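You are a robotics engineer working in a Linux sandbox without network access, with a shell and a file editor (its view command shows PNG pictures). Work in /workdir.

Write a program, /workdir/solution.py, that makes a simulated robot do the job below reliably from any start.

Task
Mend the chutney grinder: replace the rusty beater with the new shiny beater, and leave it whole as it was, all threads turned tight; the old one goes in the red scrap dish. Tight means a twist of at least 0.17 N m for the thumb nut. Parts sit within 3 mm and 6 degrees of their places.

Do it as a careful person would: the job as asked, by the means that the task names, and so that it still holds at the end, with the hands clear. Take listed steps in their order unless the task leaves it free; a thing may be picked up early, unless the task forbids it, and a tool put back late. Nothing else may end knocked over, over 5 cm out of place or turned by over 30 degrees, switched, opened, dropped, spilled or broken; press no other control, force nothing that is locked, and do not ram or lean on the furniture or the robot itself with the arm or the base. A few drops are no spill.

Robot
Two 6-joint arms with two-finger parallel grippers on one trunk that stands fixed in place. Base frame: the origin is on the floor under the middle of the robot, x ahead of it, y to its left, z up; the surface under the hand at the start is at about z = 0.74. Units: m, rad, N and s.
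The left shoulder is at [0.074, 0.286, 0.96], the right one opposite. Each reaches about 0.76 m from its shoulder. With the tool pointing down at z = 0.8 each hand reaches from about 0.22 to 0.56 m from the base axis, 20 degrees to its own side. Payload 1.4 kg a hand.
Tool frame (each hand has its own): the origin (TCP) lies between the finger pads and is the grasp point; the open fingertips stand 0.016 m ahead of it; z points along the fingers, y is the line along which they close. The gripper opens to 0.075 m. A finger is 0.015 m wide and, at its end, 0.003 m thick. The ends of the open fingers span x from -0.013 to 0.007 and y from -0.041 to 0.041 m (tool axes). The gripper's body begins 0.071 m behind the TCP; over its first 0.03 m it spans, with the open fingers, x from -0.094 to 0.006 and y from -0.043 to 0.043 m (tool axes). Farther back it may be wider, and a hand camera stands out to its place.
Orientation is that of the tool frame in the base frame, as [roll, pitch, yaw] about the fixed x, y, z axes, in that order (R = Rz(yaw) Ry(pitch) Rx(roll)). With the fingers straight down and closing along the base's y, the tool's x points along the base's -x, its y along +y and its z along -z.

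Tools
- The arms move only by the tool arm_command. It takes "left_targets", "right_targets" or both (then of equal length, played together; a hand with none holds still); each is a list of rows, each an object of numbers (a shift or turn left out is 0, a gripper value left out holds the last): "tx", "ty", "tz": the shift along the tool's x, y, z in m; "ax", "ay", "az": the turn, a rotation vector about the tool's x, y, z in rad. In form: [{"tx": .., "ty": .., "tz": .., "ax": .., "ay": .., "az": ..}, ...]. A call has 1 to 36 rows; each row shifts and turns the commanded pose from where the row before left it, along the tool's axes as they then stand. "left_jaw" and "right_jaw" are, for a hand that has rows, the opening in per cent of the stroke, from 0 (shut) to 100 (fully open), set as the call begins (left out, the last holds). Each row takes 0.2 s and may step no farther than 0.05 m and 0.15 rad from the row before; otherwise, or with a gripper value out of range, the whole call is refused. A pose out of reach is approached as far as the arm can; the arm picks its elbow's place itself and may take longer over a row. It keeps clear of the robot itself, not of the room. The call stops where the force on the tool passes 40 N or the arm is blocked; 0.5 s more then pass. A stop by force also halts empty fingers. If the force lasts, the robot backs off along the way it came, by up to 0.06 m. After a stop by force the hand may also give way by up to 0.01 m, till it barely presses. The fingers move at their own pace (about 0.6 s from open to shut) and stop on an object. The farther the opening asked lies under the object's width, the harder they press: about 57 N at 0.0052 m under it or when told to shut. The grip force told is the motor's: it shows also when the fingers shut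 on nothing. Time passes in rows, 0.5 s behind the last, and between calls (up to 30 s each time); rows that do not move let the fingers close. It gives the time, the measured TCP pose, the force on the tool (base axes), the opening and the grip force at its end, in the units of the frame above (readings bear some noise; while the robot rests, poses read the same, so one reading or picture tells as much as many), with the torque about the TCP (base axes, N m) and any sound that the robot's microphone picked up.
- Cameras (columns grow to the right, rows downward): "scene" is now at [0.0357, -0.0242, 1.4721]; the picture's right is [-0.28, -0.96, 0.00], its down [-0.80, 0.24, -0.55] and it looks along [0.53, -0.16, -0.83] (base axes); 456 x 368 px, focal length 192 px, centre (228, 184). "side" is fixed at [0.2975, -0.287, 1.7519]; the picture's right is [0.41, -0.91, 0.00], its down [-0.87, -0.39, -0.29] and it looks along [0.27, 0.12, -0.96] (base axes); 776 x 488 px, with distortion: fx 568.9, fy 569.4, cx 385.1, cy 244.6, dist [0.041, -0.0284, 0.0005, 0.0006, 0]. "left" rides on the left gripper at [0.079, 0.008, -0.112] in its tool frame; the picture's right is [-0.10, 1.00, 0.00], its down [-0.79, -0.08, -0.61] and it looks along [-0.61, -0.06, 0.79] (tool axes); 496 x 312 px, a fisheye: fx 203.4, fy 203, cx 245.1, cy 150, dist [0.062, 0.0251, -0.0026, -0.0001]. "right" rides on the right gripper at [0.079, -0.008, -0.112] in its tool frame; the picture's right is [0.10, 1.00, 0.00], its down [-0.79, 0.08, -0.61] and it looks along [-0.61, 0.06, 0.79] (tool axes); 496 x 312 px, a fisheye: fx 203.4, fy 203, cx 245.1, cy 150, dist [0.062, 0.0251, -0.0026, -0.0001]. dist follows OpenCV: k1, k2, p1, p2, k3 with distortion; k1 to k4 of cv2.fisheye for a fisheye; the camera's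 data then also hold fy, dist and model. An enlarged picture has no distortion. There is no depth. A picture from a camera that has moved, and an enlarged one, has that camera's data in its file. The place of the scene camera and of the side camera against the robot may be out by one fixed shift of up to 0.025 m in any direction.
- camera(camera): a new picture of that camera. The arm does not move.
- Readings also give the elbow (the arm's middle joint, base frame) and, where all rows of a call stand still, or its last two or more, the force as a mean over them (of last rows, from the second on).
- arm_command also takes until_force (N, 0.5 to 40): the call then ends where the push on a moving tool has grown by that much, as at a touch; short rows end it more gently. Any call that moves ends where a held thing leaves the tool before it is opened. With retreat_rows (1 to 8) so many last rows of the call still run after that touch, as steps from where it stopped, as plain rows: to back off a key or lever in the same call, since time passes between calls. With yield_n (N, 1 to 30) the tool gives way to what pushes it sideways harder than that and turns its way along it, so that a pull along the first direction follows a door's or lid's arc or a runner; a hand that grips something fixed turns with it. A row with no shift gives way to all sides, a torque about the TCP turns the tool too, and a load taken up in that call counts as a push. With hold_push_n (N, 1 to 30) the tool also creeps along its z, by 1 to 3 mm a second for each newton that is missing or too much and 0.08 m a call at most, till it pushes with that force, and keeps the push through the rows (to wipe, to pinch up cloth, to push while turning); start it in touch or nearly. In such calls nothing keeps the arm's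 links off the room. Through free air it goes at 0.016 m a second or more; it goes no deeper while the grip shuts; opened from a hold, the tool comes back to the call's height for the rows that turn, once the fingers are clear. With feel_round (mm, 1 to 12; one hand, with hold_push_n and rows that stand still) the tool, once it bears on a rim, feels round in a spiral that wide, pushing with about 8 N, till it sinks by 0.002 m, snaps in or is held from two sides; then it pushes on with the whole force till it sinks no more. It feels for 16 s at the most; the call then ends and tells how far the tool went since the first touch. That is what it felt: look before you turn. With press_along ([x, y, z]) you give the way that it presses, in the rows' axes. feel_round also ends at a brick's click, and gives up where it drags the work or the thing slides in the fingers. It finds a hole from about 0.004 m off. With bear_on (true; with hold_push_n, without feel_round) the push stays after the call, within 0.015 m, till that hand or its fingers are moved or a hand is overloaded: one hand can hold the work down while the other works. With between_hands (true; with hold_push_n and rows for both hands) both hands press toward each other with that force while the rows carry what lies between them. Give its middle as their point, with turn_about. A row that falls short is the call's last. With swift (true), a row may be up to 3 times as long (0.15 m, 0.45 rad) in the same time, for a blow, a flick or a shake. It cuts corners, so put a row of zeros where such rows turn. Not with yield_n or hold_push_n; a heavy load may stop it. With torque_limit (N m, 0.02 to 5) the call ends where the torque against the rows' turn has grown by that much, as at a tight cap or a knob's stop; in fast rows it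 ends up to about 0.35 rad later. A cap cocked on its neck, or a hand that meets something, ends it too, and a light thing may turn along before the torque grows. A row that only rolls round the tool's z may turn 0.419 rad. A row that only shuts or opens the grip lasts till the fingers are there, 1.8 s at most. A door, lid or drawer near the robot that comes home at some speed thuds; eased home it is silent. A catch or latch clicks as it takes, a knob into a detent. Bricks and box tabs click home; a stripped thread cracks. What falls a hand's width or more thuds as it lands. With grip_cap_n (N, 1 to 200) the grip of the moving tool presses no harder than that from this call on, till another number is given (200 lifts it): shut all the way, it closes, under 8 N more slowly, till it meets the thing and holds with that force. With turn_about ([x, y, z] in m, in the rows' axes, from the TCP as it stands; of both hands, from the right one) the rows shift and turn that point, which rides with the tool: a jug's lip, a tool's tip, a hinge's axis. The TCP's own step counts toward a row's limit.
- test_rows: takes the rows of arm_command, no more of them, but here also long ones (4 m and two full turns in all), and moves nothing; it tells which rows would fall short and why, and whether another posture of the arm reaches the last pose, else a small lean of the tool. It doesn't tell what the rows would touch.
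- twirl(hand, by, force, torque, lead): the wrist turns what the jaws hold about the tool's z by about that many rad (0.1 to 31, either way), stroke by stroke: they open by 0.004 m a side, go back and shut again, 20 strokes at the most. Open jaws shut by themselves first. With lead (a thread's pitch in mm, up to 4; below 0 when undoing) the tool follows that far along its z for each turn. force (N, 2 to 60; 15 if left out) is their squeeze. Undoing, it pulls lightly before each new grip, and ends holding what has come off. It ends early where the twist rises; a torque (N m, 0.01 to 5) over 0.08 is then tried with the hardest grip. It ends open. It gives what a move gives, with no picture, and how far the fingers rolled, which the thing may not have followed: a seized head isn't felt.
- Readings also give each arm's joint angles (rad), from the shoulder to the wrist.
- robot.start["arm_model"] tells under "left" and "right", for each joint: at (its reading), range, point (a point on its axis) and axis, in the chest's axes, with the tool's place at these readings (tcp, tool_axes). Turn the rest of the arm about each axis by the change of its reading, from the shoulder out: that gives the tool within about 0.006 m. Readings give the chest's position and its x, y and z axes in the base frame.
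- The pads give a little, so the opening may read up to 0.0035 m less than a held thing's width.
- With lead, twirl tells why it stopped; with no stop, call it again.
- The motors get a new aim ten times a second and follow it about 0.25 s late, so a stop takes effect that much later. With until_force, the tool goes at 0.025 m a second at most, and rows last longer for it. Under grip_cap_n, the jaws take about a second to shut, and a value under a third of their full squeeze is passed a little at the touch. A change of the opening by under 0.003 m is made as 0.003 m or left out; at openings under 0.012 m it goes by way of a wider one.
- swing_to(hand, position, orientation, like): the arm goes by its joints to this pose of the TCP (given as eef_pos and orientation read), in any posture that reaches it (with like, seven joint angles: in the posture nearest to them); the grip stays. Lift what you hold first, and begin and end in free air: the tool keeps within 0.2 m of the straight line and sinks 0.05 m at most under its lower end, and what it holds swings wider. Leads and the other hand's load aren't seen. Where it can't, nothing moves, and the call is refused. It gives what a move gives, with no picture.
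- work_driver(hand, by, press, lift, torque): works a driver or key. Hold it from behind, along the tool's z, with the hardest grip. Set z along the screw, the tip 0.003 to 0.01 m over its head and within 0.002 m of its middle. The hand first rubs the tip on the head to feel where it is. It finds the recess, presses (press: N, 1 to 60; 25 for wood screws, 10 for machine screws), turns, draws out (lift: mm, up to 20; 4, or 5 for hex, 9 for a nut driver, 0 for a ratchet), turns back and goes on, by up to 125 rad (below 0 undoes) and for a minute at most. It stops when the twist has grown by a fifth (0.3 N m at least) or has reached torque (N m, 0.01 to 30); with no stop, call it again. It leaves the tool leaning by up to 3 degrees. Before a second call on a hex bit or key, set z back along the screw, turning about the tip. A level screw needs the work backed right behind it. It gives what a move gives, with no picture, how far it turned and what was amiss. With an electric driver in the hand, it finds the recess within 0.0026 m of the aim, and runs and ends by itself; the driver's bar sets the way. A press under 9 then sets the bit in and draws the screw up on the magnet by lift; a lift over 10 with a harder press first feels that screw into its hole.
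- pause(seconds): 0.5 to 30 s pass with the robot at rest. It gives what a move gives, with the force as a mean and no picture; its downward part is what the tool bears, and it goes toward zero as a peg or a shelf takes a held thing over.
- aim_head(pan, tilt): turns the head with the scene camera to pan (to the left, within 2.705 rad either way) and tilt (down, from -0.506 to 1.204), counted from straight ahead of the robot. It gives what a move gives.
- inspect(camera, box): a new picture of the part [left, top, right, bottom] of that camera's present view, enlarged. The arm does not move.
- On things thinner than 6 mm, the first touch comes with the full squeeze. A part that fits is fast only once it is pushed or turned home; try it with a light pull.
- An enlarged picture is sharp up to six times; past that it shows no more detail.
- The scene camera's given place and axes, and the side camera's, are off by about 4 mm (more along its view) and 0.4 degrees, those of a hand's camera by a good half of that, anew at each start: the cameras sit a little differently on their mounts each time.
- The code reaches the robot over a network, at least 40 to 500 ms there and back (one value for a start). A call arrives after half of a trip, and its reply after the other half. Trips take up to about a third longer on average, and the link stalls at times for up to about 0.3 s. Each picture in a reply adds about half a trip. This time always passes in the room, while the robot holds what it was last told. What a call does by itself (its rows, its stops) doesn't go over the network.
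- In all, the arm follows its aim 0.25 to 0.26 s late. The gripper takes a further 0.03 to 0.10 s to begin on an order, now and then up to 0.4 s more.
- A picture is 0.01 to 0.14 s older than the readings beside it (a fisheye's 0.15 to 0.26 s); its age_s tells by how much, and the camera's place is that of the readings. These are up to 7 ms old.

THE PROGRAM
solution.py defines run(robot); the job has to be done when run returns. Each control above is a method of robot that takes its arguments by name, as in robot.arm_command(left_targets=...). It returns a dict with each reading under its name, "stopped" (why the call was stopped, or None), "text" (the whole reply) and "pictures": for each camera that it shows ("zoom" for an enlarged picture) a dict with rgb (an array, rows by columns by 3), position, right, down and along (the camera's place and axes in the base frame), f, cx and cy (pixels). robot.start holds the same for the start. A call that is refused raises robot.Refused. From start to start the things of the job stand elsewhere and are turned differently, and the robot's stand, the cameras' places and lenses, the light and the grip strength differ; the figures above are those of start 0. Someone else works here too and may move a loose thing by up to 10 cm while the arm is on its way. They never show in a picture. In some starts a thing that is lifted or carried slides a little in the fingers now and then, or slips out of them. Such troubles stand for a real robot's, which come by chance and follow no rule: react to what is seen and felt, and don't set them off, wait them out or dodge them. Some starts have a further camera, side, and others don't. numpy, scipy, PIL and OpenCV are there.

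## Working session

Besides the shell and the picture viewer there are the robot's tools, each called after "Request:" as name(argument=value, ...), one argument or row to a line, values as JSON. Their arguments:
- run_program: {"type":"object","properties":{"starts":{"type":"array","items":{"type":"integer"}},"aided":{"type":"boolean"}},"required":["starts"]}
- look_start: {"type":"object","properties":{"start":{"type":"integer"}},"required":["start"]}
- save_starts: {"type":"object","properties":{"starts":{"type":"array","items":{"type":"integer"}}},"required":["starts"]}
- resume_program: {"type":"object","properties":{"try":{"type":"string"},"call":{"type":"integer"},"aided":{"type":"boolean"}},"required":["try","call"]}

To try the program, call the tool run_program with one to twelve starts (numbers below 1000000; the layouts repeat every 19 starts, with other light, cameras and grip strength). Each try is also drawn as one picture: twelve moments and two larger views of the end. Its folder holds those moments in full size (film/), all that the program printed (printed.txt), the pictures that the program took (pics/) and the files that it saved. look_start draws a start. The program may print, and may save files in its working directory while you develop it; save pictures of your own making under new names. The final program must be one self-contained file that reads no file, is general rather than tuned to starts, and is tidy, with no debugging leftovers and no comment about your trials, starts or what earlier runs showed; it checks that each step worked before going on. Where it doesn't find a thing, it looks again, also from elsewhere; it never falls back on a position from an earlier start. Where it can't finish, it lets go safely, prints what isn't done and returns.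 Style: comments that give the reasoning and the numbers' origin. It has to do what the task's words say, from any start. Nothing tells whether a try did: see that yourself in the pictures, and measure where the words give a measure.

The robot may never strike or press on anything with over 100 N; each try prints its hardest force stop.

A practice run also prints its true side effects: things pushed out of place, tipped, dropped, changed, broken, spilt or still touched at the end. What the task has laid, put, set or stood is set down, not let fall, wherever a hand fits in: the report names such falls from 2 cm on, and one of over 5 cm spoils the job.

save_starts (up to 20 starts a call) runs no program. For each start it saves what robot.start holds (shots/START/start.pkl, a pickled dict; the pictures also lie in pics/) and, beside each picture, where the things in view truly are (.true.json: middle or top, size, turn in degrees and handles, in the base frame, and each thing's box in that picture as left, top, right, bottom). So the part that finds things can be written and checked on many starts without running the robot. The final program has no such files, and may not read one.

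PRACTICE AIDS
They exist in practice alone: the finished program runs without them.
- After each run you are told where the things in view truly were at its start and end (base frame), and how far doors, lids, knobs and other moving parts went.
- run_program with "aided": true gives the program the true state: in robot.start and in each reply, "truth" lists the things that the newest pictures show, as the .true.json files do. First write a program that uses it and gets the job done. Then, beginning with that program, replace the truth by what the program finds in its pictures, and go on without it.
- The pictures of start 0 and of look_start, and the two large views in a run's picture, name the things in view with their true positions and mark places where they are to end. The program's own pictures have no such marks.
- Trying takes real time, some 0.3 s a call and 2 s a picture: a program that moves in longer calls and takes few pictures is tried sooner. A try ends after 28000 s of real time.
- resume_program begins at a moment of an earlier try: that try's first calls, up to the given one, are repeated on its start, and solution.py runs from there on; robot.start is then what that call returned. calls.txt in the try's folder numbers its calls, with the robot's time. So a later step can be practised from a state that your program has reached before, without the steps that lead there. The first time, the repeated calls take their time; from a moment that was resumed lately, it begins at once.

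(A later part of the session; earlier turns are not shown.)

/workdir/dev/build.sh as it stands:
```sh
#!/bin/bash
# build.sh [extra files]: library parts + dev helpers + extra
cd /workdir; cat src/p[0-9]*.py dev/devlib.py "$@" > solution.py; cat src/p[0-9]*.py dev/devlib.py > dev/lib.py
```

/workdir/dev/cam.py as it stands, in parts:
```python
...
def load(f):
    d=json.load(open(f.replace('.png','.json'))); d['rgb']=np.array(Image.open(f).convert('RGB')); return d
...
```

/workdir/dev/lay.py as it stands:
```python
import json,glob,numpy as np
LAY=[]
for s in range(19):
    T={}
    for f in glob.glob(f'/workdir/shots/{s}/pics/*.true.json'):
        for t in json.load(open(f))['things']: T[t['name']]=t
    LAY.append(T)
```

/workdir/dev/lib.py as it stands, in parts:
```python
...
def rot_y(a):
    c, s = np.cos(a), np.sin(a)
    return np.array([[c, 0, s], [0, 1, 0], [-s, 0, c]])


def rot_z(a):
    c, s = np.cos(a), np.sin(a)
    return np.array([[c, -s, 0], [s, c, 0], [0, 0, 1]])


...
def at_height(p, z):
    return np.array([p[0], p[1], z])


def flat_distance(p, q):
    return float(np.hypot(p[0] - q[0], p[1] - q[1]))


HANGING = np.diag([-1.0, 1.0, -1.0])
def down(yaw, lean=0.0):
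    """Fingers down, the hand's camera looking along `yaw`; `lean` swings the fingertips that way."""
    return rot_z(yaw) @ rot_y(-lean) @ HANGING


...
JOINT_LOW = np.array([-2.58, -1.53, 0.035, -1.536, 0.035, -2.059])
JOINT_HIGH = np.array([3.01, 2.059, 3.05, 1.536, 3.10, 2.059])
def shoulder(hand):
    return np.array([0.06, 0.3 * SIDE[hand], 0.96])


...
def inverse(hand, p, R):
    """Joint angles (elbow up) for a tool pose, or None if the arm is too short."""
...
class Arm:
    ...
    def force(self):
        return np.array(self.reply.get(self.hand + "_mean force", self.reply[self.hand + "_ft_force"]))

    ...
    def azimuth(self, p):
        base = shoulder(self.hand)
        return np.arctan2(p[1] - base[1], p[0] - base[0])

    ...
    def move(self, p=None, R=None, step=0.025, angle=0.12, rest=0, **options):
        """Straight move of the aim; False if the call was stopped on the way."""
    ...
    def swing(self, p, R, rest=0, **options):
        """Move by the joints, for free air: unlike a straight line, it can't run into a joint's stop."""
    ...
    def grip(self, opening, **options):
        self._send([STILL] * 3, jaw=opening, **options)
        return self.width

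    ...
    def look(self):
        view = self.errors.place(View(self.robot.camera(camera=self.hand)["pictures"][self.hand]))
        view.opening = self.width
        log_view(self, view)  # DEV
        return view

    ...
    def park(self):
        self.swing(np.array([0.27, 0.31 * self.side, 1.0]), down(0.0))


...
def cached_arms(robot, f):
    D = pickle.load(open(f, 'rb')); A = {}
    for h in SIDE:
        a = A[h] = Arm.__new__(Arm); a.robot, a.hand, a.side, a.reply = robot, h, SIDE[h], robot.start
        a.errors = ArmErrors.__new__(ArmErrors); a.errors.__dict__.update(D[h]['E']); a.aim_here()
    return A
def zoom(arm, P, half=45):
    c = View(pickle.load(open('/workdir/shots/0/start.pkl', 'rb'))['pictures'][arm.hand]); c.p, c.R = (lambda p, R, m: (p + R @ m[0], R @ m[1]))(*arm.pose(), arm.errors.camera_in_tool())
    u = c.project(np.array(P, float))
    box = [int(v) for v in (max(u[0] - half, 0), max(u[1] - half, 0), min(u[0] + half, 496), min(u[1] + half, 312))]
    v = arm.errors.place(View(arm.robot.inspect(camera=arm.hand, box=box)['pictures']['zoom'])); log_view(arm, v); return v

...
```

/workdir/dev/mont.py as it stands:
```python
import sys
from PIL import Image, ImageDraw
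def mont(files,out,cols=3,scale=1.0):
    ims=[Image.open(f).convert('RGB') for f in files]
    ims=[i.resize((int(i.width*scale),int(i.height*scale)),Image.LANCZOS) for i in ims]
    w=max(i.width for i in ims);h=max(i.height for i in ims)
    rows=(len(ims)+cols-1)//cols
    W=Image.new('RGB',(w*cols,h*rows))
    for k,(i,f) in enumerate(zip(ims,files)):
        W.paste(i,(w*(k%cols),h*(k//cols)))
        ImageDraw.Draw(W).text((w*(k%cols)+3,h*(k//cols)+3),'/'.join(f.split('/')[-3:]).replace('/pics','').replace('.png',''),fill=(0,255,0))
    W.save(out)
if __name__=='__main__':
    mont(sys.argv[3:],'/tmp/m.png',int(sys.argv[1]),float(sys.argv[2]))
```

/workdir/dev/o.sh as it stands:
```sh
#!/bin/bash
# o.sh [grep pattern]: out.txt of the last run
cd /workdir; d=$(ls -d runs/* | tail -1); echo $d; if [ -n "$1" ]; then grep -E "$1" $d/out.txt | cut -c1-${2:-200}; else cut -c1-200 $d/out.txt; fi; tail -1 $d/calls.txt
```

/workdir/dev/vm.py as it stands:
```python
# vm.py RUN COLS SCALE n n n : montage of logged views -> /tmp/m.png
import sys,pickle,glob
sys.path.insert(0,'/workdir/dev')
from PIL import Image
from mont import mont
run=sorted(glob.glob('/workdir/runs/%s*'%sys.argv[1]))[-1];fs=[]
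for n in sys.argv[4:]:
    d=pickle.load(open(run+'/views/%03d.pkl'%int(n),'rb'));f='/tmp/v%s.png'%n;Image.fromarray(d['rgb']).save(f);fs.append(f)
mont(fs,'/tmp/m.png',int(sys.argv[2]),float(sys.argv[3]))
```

```bash
cd /workdir; dev/o.sh . 200
```

```text
runs/031_start5
   T lid [0.378, -0.054, 0.864] y135 t0; jar [0.374, -0.05, 0.795] y135 t0; | hand
  . r t44.9 n1 {'swing': 1} [ 0.3868 -0.0693  0.8808] e [-0.2 -0.5 -1.2] [-0.3  0.1 -0.1] F [ 2.2  2.  -1. ] T [-0.02 -0.02 -0.01] w 0.045 g 0.2 
  . r t45.9 n2  [ 0.3868 -0.0693  0.8807] e [-0.2 -0.5 -1.3] [-0.3  0.1 -0.1] F [2.8 2.5 0.2] T [-0.04 -0.01 -0.02] w 0.045 g 0.0 
  . r t46.9 n2  [ 0.3878 -0.0686  0.8824] e [0.8 0.2 0.4] [-0.2 -0.  -0.1] F [-0.5 -0.4 -1. ] T [-0.01 -0.03  0.  ] w 0.045 g 0.1 
  . r t47.9 n2  [ 0.3873 -0.0686  0.8827] e [0.3 0.2 0.7] [-0.2  0.  -0.1] F [ 1.5  1.7 -0.2] T [ 0.02  0.01 -0.01] w 0.045 g 0.1 
  . r t48.8 n2  [ 0.3862 -0.0688  0.8824] e [-0.8  0.   0.4] [-0.2  0.  -0. ] F [ 1.8  1.6 -0.2] T [-0.02  0.01 -0.03] w 0.045 g 0.1 
  . r t50.2 n3 {'jaw': 26.67} [ 0.3867 -0.0678  0.8832] e [-0.3  1.   1.2] [-0.1 -0.  -0. ] F [-2.4 -2.3 -0.7] T [0.   0.   0.02] w 0.0202 g 0.0 
  . r t52.0 n3 {'grip_cap_n': 20, 'jaw': 0.0} [ 0.386  -0.0687  0.8829] e [-1.   0.1  0.9] [-0.3  0.2  0.1] F [-0.9 -1.1  0.4] T [ 0.09 -0.1   0.09] w 0.0137 g 16.5 
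  . r t53.1 n3 {'grip_cap_n': 200, 'jaw': 0.0} [ 0.3864 -0.0694  0.8832] e [-0.6 -0.6  1.2] [-0.2  0.2 -0. ] F [3.  2.4 1.5] T [-0.14  0.24  0.01] w 0.0133 g 57.7 
   T lid [0.378, -0.054, 0.864] y135 t0; jar [0.374, -0.049, 0.796] y135 t0; | hand
  . r t54.4 n3  [ 0.3867 -0.0697  0.8834] e [-0.3 -0.9  0.4] [-0.2  0.1 -0. ] F [ 3.5  3.3 -0.3] T [-0.1   0.1   0.01] w 0.0133 g 57.9 
   T lid [0.378, -0.054, 0.864] y135 t0; jar [0.374, -0.049, 0.796] y135 t0; | hand
  . r t55.7 n3  [ 0.3861 -0.0689  0.8835] e [-0.9 -0.1 -0.5] [-0.2  0.1  0.1] F [-0.2 -0.5 -3.5] T [-0.09 -0.06  0.05] w 0.0133 g 57.9 
   T lid [0.378, -0.054, 0.864] y135 t0; jar [0.374, -0.049, 0.796] y135 t0; | hand
  . r t57.1 n3  [ 0.3864 -0.0692  0.8836] e [-0.6 -0.4 -1.4] [-0.2  0.1  0.1] F [ 0.5  0.1 -3.5] T [-0.11 -0.08  0.06] w 0.0133 g 57.7 
   T lid [0.378, -0.054, 0.864] y135 t0; jar [0.374, -0.049, 0.796] y135 t0; | hand
  . r t58.4 n3  [ 0.3865 -0.0694  0.8837] e [-0.5 -0.6 -2.3] [-0.2  0.1  0.1] F [-1.1 -1.4 -6.1] T [-0.15 -0.17  0.04] w 0.0133 g 58.0 
   T lid [0.378, -0.054, 0.864] y135 t0; jar [0.374, -0.049, 0.796] y135 t0; | hand
  . r t59.7 n3  [ 0.3868 -0.0699  0.884 ] e [-0.2 -1.1 -3. ] [-0.2  0.1  0.1] F [-2.7 -2.2 -8.1] T [-0.17 -0.25  0.07] w 0.0133 g 58.6 
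   T lid [0.378, -0.054, 0.864] y135 t0; jar [0.374, -0.049, 0.796] y135 t0; | hand
  . r t61.0 n3  [ 0.387  -0.0692  0.8865] e [-0.  -0.4 -1.5] [-0.2  0.1  0.1] F [ 0.6  0.4 -3.2] T [ 0.   -0.03 -0.01] w 0.0133 g 57.7 ['heard: pop']
   T lid [0.379, -0.053, 0.867] y135 t0; jar [0.374, -0.049, 0.795] y135 t0; | hand
49 61.1 s camera
```

```bash
cd /workdir
python3 - <<'E'
import pickle,sys
sys.path.insert(0,'dev')
from PIL import Image
from mont import mont
fs=[]
for r,n in (('020',1),('020',4),('020',2),('023',1),('023',2),('019',1),('018',1),('021',2)):
    try:d=pickle.load(open('runs/%s_start5/views/%03d.pkl'%(r,n),'rb'))
    except Exception as e: print(e);continue
    f='/tmp/v%s_%d.png'%(r,n);Image.fromarray(d['rgb']).save(f);fs.append(f);print(r,n,d['f'])
mont(fs,'/tmp/m.png',4,0.85)
E
```

```text
020 1 [1374.4 1374.4]
020 4 [1374.4 1374.4]
020 2 [1401.3 1401.3]
023 1 [1211.8 1211.8]
023 2 [1215.3 1215.3]
019 1 [1211.8 1211.8]
018 1 [1196.7 1196.7]
021 2 [850.2 850.2]
```

View /tmp/m.png

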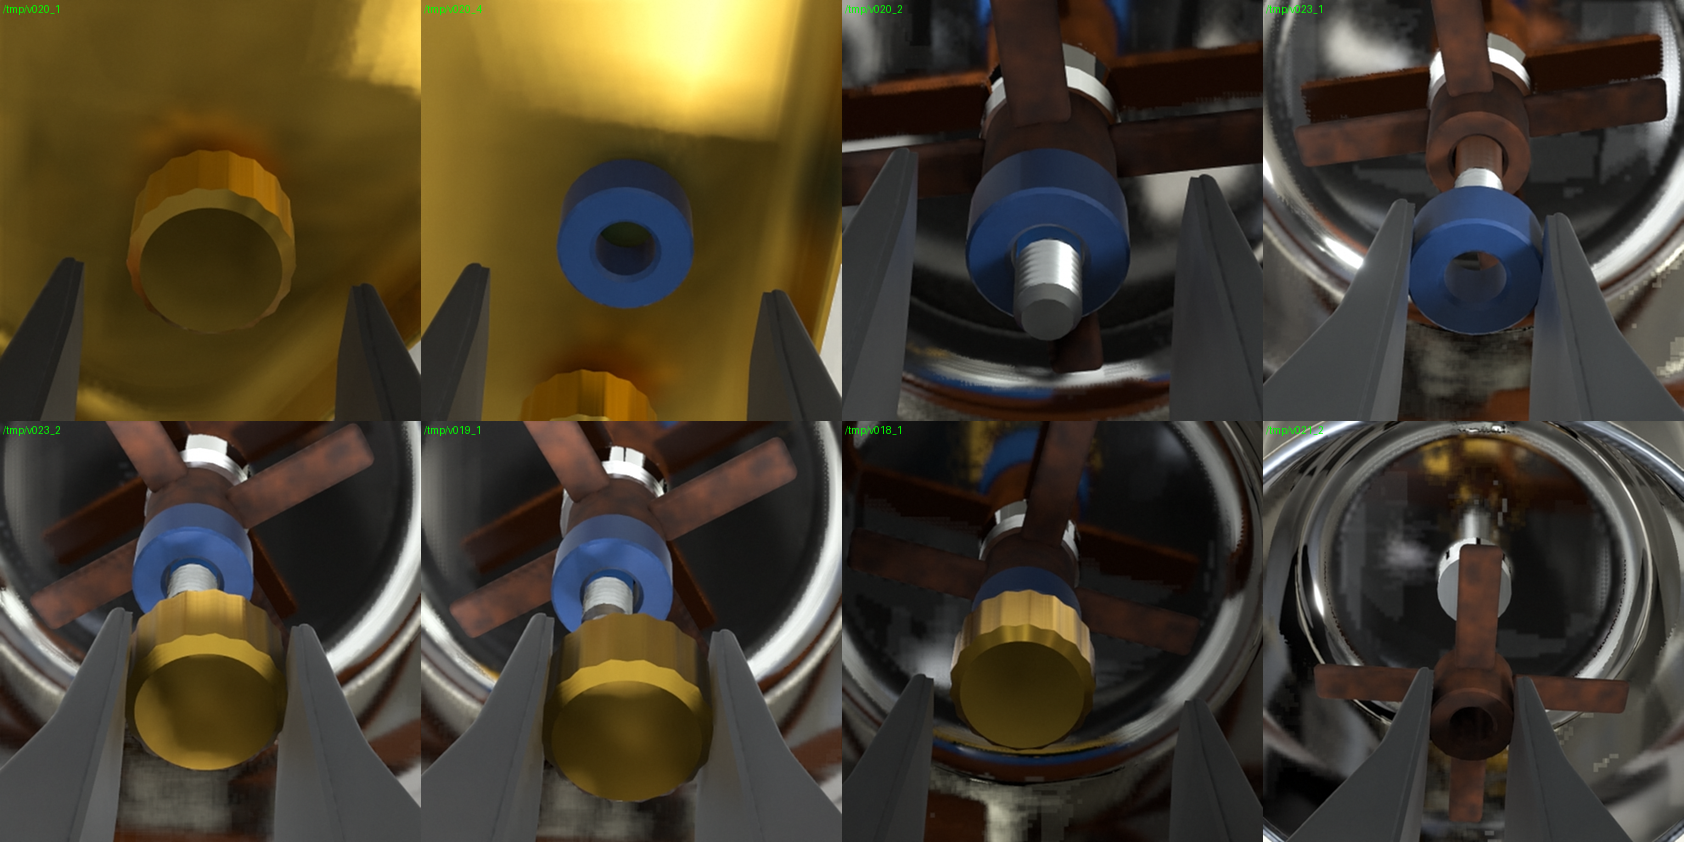

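```bash
cd /workdir; cat > /tmp/r.py <<'E'
import sys;sys.path.insert(0,'dev')
from lib import *
from lay import LAY
def ori(az,lean,roll,side=0): return rot_z(az)@rot_y(-lean)@rot_z(roll)@HANGING
PTS=np.array([[0.079+a,b,-0.112+c] for a in(-.016,.016) for b in (-.024,.024) for c in (-.016,.016)]+[[x,y,z] for x in(-0.094,0.006) for y in(-.043,.043) for z in(-.071,-.1)])
for z in (0.755,0.775):
  for roll in (0,0.8,1.2,1.57,2.0):
    out=[]
    for lean in (0,0.3,0.5,0.6,0.7,0.8,0.9,1.0,1.1,1.2):
        R=ori(0,lean,roll);best=[0,0]
        for d in np.arange(0.3,0.85,0.002):
            q=inverse('right',np.array([0.06+d,-0.3,z]),R)
            if q is None: continue
            if min((q-JOINT_LOW).min(),(JOINT_HIGH-q).min())>0.05:
                if q[2]>0.55:best[0]=d
                if q[2]>0.42:best[1]=d
        out.append('%.1f:%.3f/%.3f(%d)'%(lean,*best,1000*(z-0.74+(PTS@R.T)[:,2].min())))
    print(z,roll,*out)
for s,T in enumerate(LAY):
    b=np.array(T['shiny beater']['centre']);d=np.array(T['scrap dish']['top'])
    lf=T.get('leaflet',{})
    print(s,'beater',b[:2],'R %.3f L %.3f'%(flat_distance(b,shoulder('right')),flat_distance(b,shoulder('left'))),'dish',d[:2],'%.3f'%flat_distance(d,shoulder('right')),'b-d %.3f'%flat_distance(b,d),'jar',np.array(T['thumb nut']['centre'][:2]),T['chutney jar']['yaw'],'b-j %.3f'%flat_distance(b,T['thumb nut']['centre']),'tray',T['brass tray']['centre'][:2],lf.get('centre'),lf.get('yaw'),lf.get('size'))
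E
dev/build.sh; python3 /tmp/r.py
```

```text
0.755 0 0.0:0.484/0.488(86) 0.3:0.556/0.560(78) 0.5:0.606/0.610(53) 0.6:0.628/0.632(40) 0.7:0.650/0.654(27) 0.8:0.670/0.674(13) 0.9:0.690/0.694(0) 1.0:0.706/0.710(-13) 1.1:0.720/0.724(-26) 1.2:0.732/0.736(-38)
0.755 0.8 0.0:0.496/0.500(86) 0.3:0.568/0.572(72) 0.5:0.616/0.620(59) 0.6:0.638/0.642(47) 0.7:0.660/0.664(34) 0.8:0.680/0.684(22) 0.9:0.696/0.700(9) 1.0:0.712/0.716(-3) 1.1:0.724/0.728(-15) 1.2:0.734/0.738(-27)
0.755 1.2 0.0:0.510/0.514(86) 0.3:0.582/0.586(70) 0.5:0.628/0.632(57) 0.6:0.650/0.654(49) 0.7:0.670/0.674(42) 0.8:0.688/0.692(34) 0.9:0.704/0.708(26) 1.0:0.718/0.722(17) 1.1:0.728/0.732(7) 1.2:0.736/0.740(-3)
0.755 1.57 0.0:0.526/0.530(86) 0.3:0.598/0.602(70) 0.5:0.642/0.646(56) 0.6:0.662/0.668(49) 0.7:0.682/0.686(41) 0.8:0.698/0.702(33) 0.9:0.712/0.716(25) 1.0:0.724/0.728(17) 1.1:0.732/0.736(8) 1.2:0.738/0.742(0)
0.755 2.0 0.0:0.544/0.548(86) 0.3:0.616/0.620(59) 0.5:0.658/0.662(39) 0.6:0.678/0.682(29) 0.7:0.696/0.700(18) 0.8:0.710/0.714(8) 0.9:0.722/0.726(-2) 1.0:0.732/0.736(-12) 1.1:0.738/0.742(-22) 1.2:0.740/0.744(-32)
0.775 0 0.0:0.482/0.486(106) 0.3:0.554/0.558(98) 0.5:0.604/0.608(73) 0.6:0.628/0.632(60) 0.7:0.650/0.654(47) 0.8:0.670/0.674(33) 0.9:0.690/0.694(20) 1.0:0.708/0.712(6) 1.1:0.722/0.726(-6) 1.2:0.734/0.738(-18)
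0.775 0.8 0.0:0.494/0.498(106) 0.3:0.568/0.572(92) 0.5:0.614/0.620(79) 0.6:0.638/0.642(67) 0.7:0.660/0.664(54) 0.8:0.680/0.684(42) 0.9:0.698/0.702(29) 1.0:0.714/0.718(16) 1.1:0.726/0.730(4) 1.2:0.736/0.740(-7)
0.775 1.2 0.0:0.508/0.512(106) 0.3:0.580/0.586(90) 0.5:0.628/0.632(77) 0.6:0.650/0.654(69) 0.7:0.670/0.674(62) 0.8:0.688/0.692(54) 0.9:0.706/0.710(46) 1.0:0.720/0.724(37) 1.1:0.730/0.734(27) 1.2:0.740/0.744(16)
0.775 1.57 0.0:0.524/0.528(106) 0.3:0.596/0.600(90) 0.5:0.642/0.646(76) 0.6:0.662/0.666(69) 0.7:0.682/0.686(61) 0.8:0.700/0.704(53) 0.9:0.714/0.718(45) 1.0:0.726/0.730(37) 1.1:0.736/0.740(28) 1.2:0.742/0.746(20)
0.775 2.0 0.0:0.542/0.546(106) 0.3:0.614/0.618(79) 0.5:0.658/0.662(59) 0.6:0.678/0.682(49) 0.7:0.696/0.700(38) 0.8:0.712/0.716(28) 0.9:0.724/0.728(17) 1.0:0.734/0.738(7) 1.1:0.742/0.746(-2) 1.2:0.746/0.750(-12)
0 beater [ 0.64  -0.272] R 0.581 L 0.815 dish [ 0.666 -0.438] 0.622 b-d 0.168 jar [ 0.423 -0.076] -46.0 b-j 0.292 tray [0.448, -0.433] None None None
1 beater [ 0.643 -0.143] R 0.604 L 0.732 dish [ 0.798 -0.351] 0.740 b-d 0.259 jar [ 0.379 -0.097] -127.0 b-j 0.268 tray [0.448, -0.383] None None None
2 beater [0.628 0.016] R 0.650 L 0.635 dish [ 0.772 -0.342] 0.713 b-d 0.386 jar [0.488 0.091] -97.0 b-j 0.159 tray [0.498, -0.333] None None None
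3 beater [ 0.59  -0.095] R 0.568 L 0.661 dish [ 0.733 -0.332] 0.674 b-d 0.277 jar [0.495 0.094] -72.0 b-j 0.212 tray [0.448, -0.333] None None None
4 beater [ 0.602 -0.151] R 0.562 L 0.705 dish [ 0.714 -0.282] 0.654 b-d 0.172 jar [0.494 0.064] -110.0 b-j 0.241 tray [0.398, -0.333] None None None
5 beater [ 0.578 -0.137] R 0.543 L 0.678 dish [ 0.612 -0.295] 0.552 b-d 0.162 jar [0.388 0.003] -72.0 b-j 0.236 tray [0.398, -0.333] None None None
6 beater [ 0.629 -0.151] R 0.588 L 0.726 dish [ 0.712 -0.321] 0.652 b-d 0.189 jar [ 0.402 -0.025] -72.0 b-j 0.260 tray [0.448, -0.333] None None None
7 beater [ 0.624 -0.203] R 0.572 L 0.756 dish [ 0.683 -0.388] 0.629 b-d 0.194 jar [0.433 0.072] -81.0 b-j 0.335 tray [0.398, -0.333] None None None
8 beater [ 0.583 -0.154] R 0.543 L 0.693 dish [ 0.643 -0.34 ] 0.584 b-d 0.195 jar [ 0.374 -0.015] -83.0 b-j 0.251 tray [0.398, -0.333] None None None
9 beater [ 0.643 -0.168] R 0.598 L 0.748 dish [ 0.746 -0.33 ] 0.687 b-d 0.192 jar [ 0.39  -0.018] -22.0 b-j 0.294 tray [0.448, -0.333] None None None
10 beater [ 0.646 -0.256] R 0.588 L 0.808 dish [ 0.684 -0.372] 0.628 b-d 0.122 jar [0.425 0.086] -123.0 b-j 0.407 tray [0.398, -0.333] None None None
11 beater [ 0.732 -0.286] R 0.672 L 0.892 dish [ 0.6   -0.393] 0.548 b-d 0.170 jar [0.492 0.076] -54.0 b-j 0.434 tray [0.398, -0.333] [0.714, 0.01, 0.889] -89.0 [0.42, 0.105, 0.298]
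12 beater [ 0.535 -0.14 ] R 0.501 L 0.647 dish [ 0.713 -0.311] 0.653 b-d 0.247 jar [0.498 0.106] -113.0 b-j 0.249 tray [0.398, -0.333] [0.692, 0.018, 0.889] -92.0 [0.42, 0.105, 0.298]
13 beater [ 0.61  -0.157] R 0.568 L 0.715 dish [ 0.648 -0.331] 0.589 b-d 0.178 jar [ 0.442 -0.035] -107.0 b-j 0.208 tray [0.398, -0.333] None None None
14 beater [ 0.609 -0.167] R 0.565 L 0.721 dish [ 0.716 -0.322] 0.656 b-d 0.188 jar [ 0.438 -0.016] -71.0 b-j 0.228 tray [0.398, -0.333] None None None
15 beater [ 0.635 -0.156] R 0.593 L 0.734 dish [ 0.634 -0.379] 0.579 b-d 0.223 jar [ 0.416 -0.005] -116.0 b-j 0.266 tray [0.398, -0.333] None None None
16 beater [ 0.591 -0.266] R 0.532 L 0.776 dish [ 0.681 -0.388] 0.627 b-d 0.152 jar [ 0.448 -0.036] -32.0 b-j 0.271 tray [0.398, -0.333] None None None
17 beater [ 0.575 -0.145] R 0.538 L 0.681 dish [ 0.608 -0.334] 0.549 b-d 0.192 jar [ 0.415 -0.02 ] -78.0 b-j 0.203 tray [0.398, -0.333] None None None
18 beater [ 0.757 -0.155] R 0.712 L 0.832 dish [ 0.791 -0.342] 0.732 b-d 0.190 jar [0.513 0.117] -79.0 b-j 0.365 tray [0.498, -0.333] None None None
```

```bash
cd /workdir; cat runs/020_start5/pics/308_zoom.json; echo; cat runs/020_start5/pics/307_right.json; cat > dev/e11.py <<'E'
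def run(robot):
    A=cached_arms(robot,'/workdir/runs/008_start18/cal.pkl');L,R=A['left'],A['right']
    L.park();R.park()
    P=np.array([0.42,-0.08,0.90])
    L.swing(np.array([0.42,0.10,0.93]),down(-1.57,0.7),rest=2)
    for y in (0,1.57):
        R.swing(P,down(y),rest=2,jaw=0.03);zoom(L,P+[0,0,0.02],50);zoom(L,P+[0,0,0.08],130);R.look()
    R.grip(0.075);R.look();R.grip(0.0);R.look();R.grip(0.03)
    L.park()
    B=np.array([0.70,-0.10,0.80]);az=R.azimuth(B)
    R.swing(B+[-0.03,0,0.05],down(az,1.0));R.move(B)
    for z in np.arange(0.785,0.745,-0.003):
        R.move(at_height(B,z),rest=2)
        if R.force[2]>9: break
E
dev/build.sh dev/e11.py
```

```text
{"position": [0.2489, -0.2711, 0.916], "right": [-0.1043, 0.9946, 0.0015], "down": [0.845, 0.0878, 0.5274], "along": [0.5243, 0.0563, -0.8496], "f": 1376.6, "cx": 284.8, "cy": 503.0, "age_s": 0.25}
{"position": [0.2489, -0.2711, 0.916], "right": [-0.1043, 0.9946, 0.0015], "down": [0.8451, 0.0878, 0.5273], "along": [0.5242, 0.0563, -0.8497], "f": 203.4, "cx": 245.1, "cy": 150.0, "fy": 203.0, "dist": [0.062, 0.0251, -0.0026, -0.0001], "model": "fisheye", "age_s": 0.24}
```

Request:
run_program(
  starts=[18],
  aided=true,
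)

```text
start 18: the program ran to its end; ended at 53 s after 32 calls; force stops 0; side effects: none; picture: runs/032_start18/film.png
truly, at the start (base frame, m): chutney jar middle [0.518, 0.094, 0.795], turned -79.0 degrees; shiny beater middle [0.757, -0.155, 0.749], turned -160.0 degrees; thumb nut middle [0.513, 0.117, 0.827], turned -79.0 degrees; chutney jar lid middle [0.517, 0.1, 0.864], turned -79.0 degrees; rusty beater middle [0.513, 0.117, 0.799], turned -79.0 degrees; scrap dish top [0.791, -0.342, 0.744], turned 41.0 degrees; pressing disc middle [0.428, 0.362, 0.769], turned -90.0 degrees; red gift box right front ear middle [0.404, 0.655, 0.741], turned to -0.0 degrees (shut 90.0, open 0.0); filter lid middle [0.423, 0.262, 0.753], turned -90.0 degrees; red gift box right inner wall middle [0.493, 0.568, 0.741], turned to 0.0 degrees (shut 90.0, open 0.0); pierced cup middle [0.523, 0.362, 0.773], turned -90.0 degrees; red gift box right wall top middle [0.493, 0.605, 0.741], turned to 0.0 degrees (shut 90.0, open 0.0); red gift box right outer wall middle [0.493, 0.642, 0.741], turned to -0.0 degrees (shut 90.0, open 0.0); filter pot middle [0.523, 0.257, 0.775], turned -90.0 degrees; red gift box front wall middle [0.403, 0.765, 0.741], turned to 0.0 degrees (shut 90.0, open 0.0); brass tray middle [0.498, -0.333, 0.748], turned -90.0 degrees
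truly, at the end (base frame, m): chutney jar middle [0.518, 0.094, 0.795], turned -79.0 degrees; shiny beater middle [0.757, -0.155, 0.749], turned -160.0 degrees; thumb nut middle [0.513, 0.117, 0.827], turned -79.0 degrees; chutney jar lid middle [0.517, 0.1, 0.864], turned -79.0 degrees; rusty beater middle [0.513, 0.117, 0.799], turned -79.0 degrees; scrap dish top [0.791, -0.342, 0.744], turned 41.0 degrees; leaflet middle [0.894, -0.04, 0.889], turned -90.0 degrees; red scrap dish middle [0.791, -0.342, 0.751], turned 41.0 degrees; pressing disc middle [0.428, 0.362, 0.769], turned -90.0 degrees; filter lid middle [0.423, 0.262, 0.753], turned -90.0 degrees; brass tray middle [0.498, -0.333, 0.748], turned -90.0 degrees; pierced cup middle [0.523, 0.362, 0.773], turned -90.0 degrees; filter pot middle [0.523, 0.257, 0.775], turned -90.0 degrees; napkin middle [0.732, 0.313, 0.758], its own corners [[0.651, 0.354, 0.741], [0.706, 0.26, 0.741], [0.858, 0.277, 0.741], [0.708, 0.364, 0.747]], 20% lying open; red gift box right inner wall middle [0.493, 0.568, 0.741], turned to 0.0 degrees (shut 90.0, open 0.0); red gift box right front ear middle [0.404, 0.655, 0.741], turned to -0.0 degrees (shut 90.0, open 0.0)
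truly, parts that move: red gift box right front ear turns from 90 (shut) to 0 (open) degrees: -0 at the start, -0 to -0 on the way, -0 at the end; red gift box right inner wall turns from 90 (shut) to 0 (open) degrees: 0 at the start, 0 to 0 on the way, 0 at the end; red gift box right wall top turns from 90 (shut) to 0 (open) degrees: 0 at the start, 0 to 0 on the way, 0 at the end; red gift box right outer wall turns from 90 (shut) to 0 (open) degrees: -0 at the start, -0 to -0 on the way, -0 at the end; red gift box front wall turns from 90 (shut) to 0 (open) degrees: 0 at the start, 0 to 0 on the way, 0 at the end
```

```bash
cd /workdir; dev/o.sh . 150 | tail -16; python3 dev/vm.py 032 3 1.1 1 2 3 4 5 7
```

```text
  . r t32.1 n13  [ 0.6679 -0.0992  0.8495] e [-2.1  0.8 -0.5] [-0.3  0.4  0.1] F [-6.9 -2.3  1.3] T [-0.01 -0.01  0.03] w 0.0299 g 0.1 
  . r t33.6 n3  [ 0.7001 -0.1003  0.8024] e [ 0.1 -0.3  2.4] [ 0.1  0.  -0.4] F [-6.6 -2.7  2.2] T [-0.01 -0.02 -0.03] w 0.0299 g 0.1 
  . r t35.1 n3  [ 0.699  -0.1009  0.7848] e [-1.  -0.9 -0.2] [-0.1  0.6 -0.4] F [-7.4 -1.8  1.7] T [-0.03  0.07 -0.07] w 0.0299 g 0.0 
  . r t36.5 n3  [ 0.6989 -0.1001  0.7815] e [-1.1 -0.1 -0.5] [-0.1  0.5 -0.4] F [-6.1 -2.2  2. ] T [-0.01  0.04 -0.04] w 0.0299 g 0.1 
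  . r t38.0 n3  [ 0.6992 -0.1002  0.7792] e [-0.8 -0.2  0.2] [-0.1  0.5 -0.4] F [-6.6 -1.8  2.1] T [0.03 0.06 0.  ] w 0.0299 g 0.0 
  . r t39.4 n3  [ 0.6994 -0.1     0.7765] e [-0.6 -0.   0.5] [-0.1  0.5 -0.3] F [-5.8 -1.9  2.2] T [ 0.04  0.05 -0.01] w 0.0299 g 0.1 
  . r t40.9 n3  [ 0.6992 -0.1     0.7729] e [-0.8 -0.  -0.1] [-0.1  0.6 -0.4] F [-6.3 -1.9  1.7] T [-0.04  0.02 -0.05] w 0.0299 g 0.0 
  . r t42.3 n3  [ 0.6995 -0.0991  0.7706] e [-0.5  0.9  0.6] [-0.1  0.4 -0.3] F [-2.9 -0.6  1.3] T [-0.02  0.04 -0.02] w 0.0299 g 0.0 
  . r t43.9 n3  [ 0.6996 -0.0998  0.7682] e [-0.4  0.2  1.2] [-0.   0.3 -0.4] F [-0.4  0.   1.6] T [ 0.    0.07 -0.05] w 0.0299 g 0.1 
  . r t45.4 n3  [ 0.6993 -0.0994  0.7651] e [-0.7  0.6  1.1] [-0.1  0.4 -0.3] F [-3.8 -0.9  2.2] T [ 0.03  0.04 -0.02] w 0.0299 g 0.1 
  . r t46.8 n3  [ 0.6992 -0.0992  0.7635] e [-0.8  0.8  2.5] [-0.   0.3 -0.3] F [-1.4  0.   2. ] T [-0.02  0.07 -0.01] w 0.0299 g 0.0 
  . r t48.3 n3  [ 0.699  -0.0997  0.7584] e [-1.   0.3  0.4] [-0.1  0.5 -0.3] F [-6.4 -2.   2.6] T [-0.03  0.01 -0.03] w 0.0299 g 0.0 
  . r t49.9 n3  [ 0.6991 -0.0995  0.7563] e [-0.9  0.5  1.3] [-0.1  0.5 -0.3] F [-7.4 -2.1  3.9] T [-0.09  0.29 -0.04] w 0.0299 g 0.0 
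  . r t51.3 n3  [ 0.6995 -0.0996  0.7555] e [-0.5  0.4  3.5] [-0.1  0.5 -0.3] F [-0.8 -0.2  7.4] T [-0.38  1.31 -0.03] w 0.0299 g 0.1 
  . r t52.8 n3  [ 0.6993 -0.0998  0.7547] e [-0.7  0.2  5.7] [-0.1  0.6 -0.3] F [-4.5 -1.3 11.5] T [-0.54  1.69 -0.04] w 0.0299 g 0.0 
32 52.8 s arm_command
```

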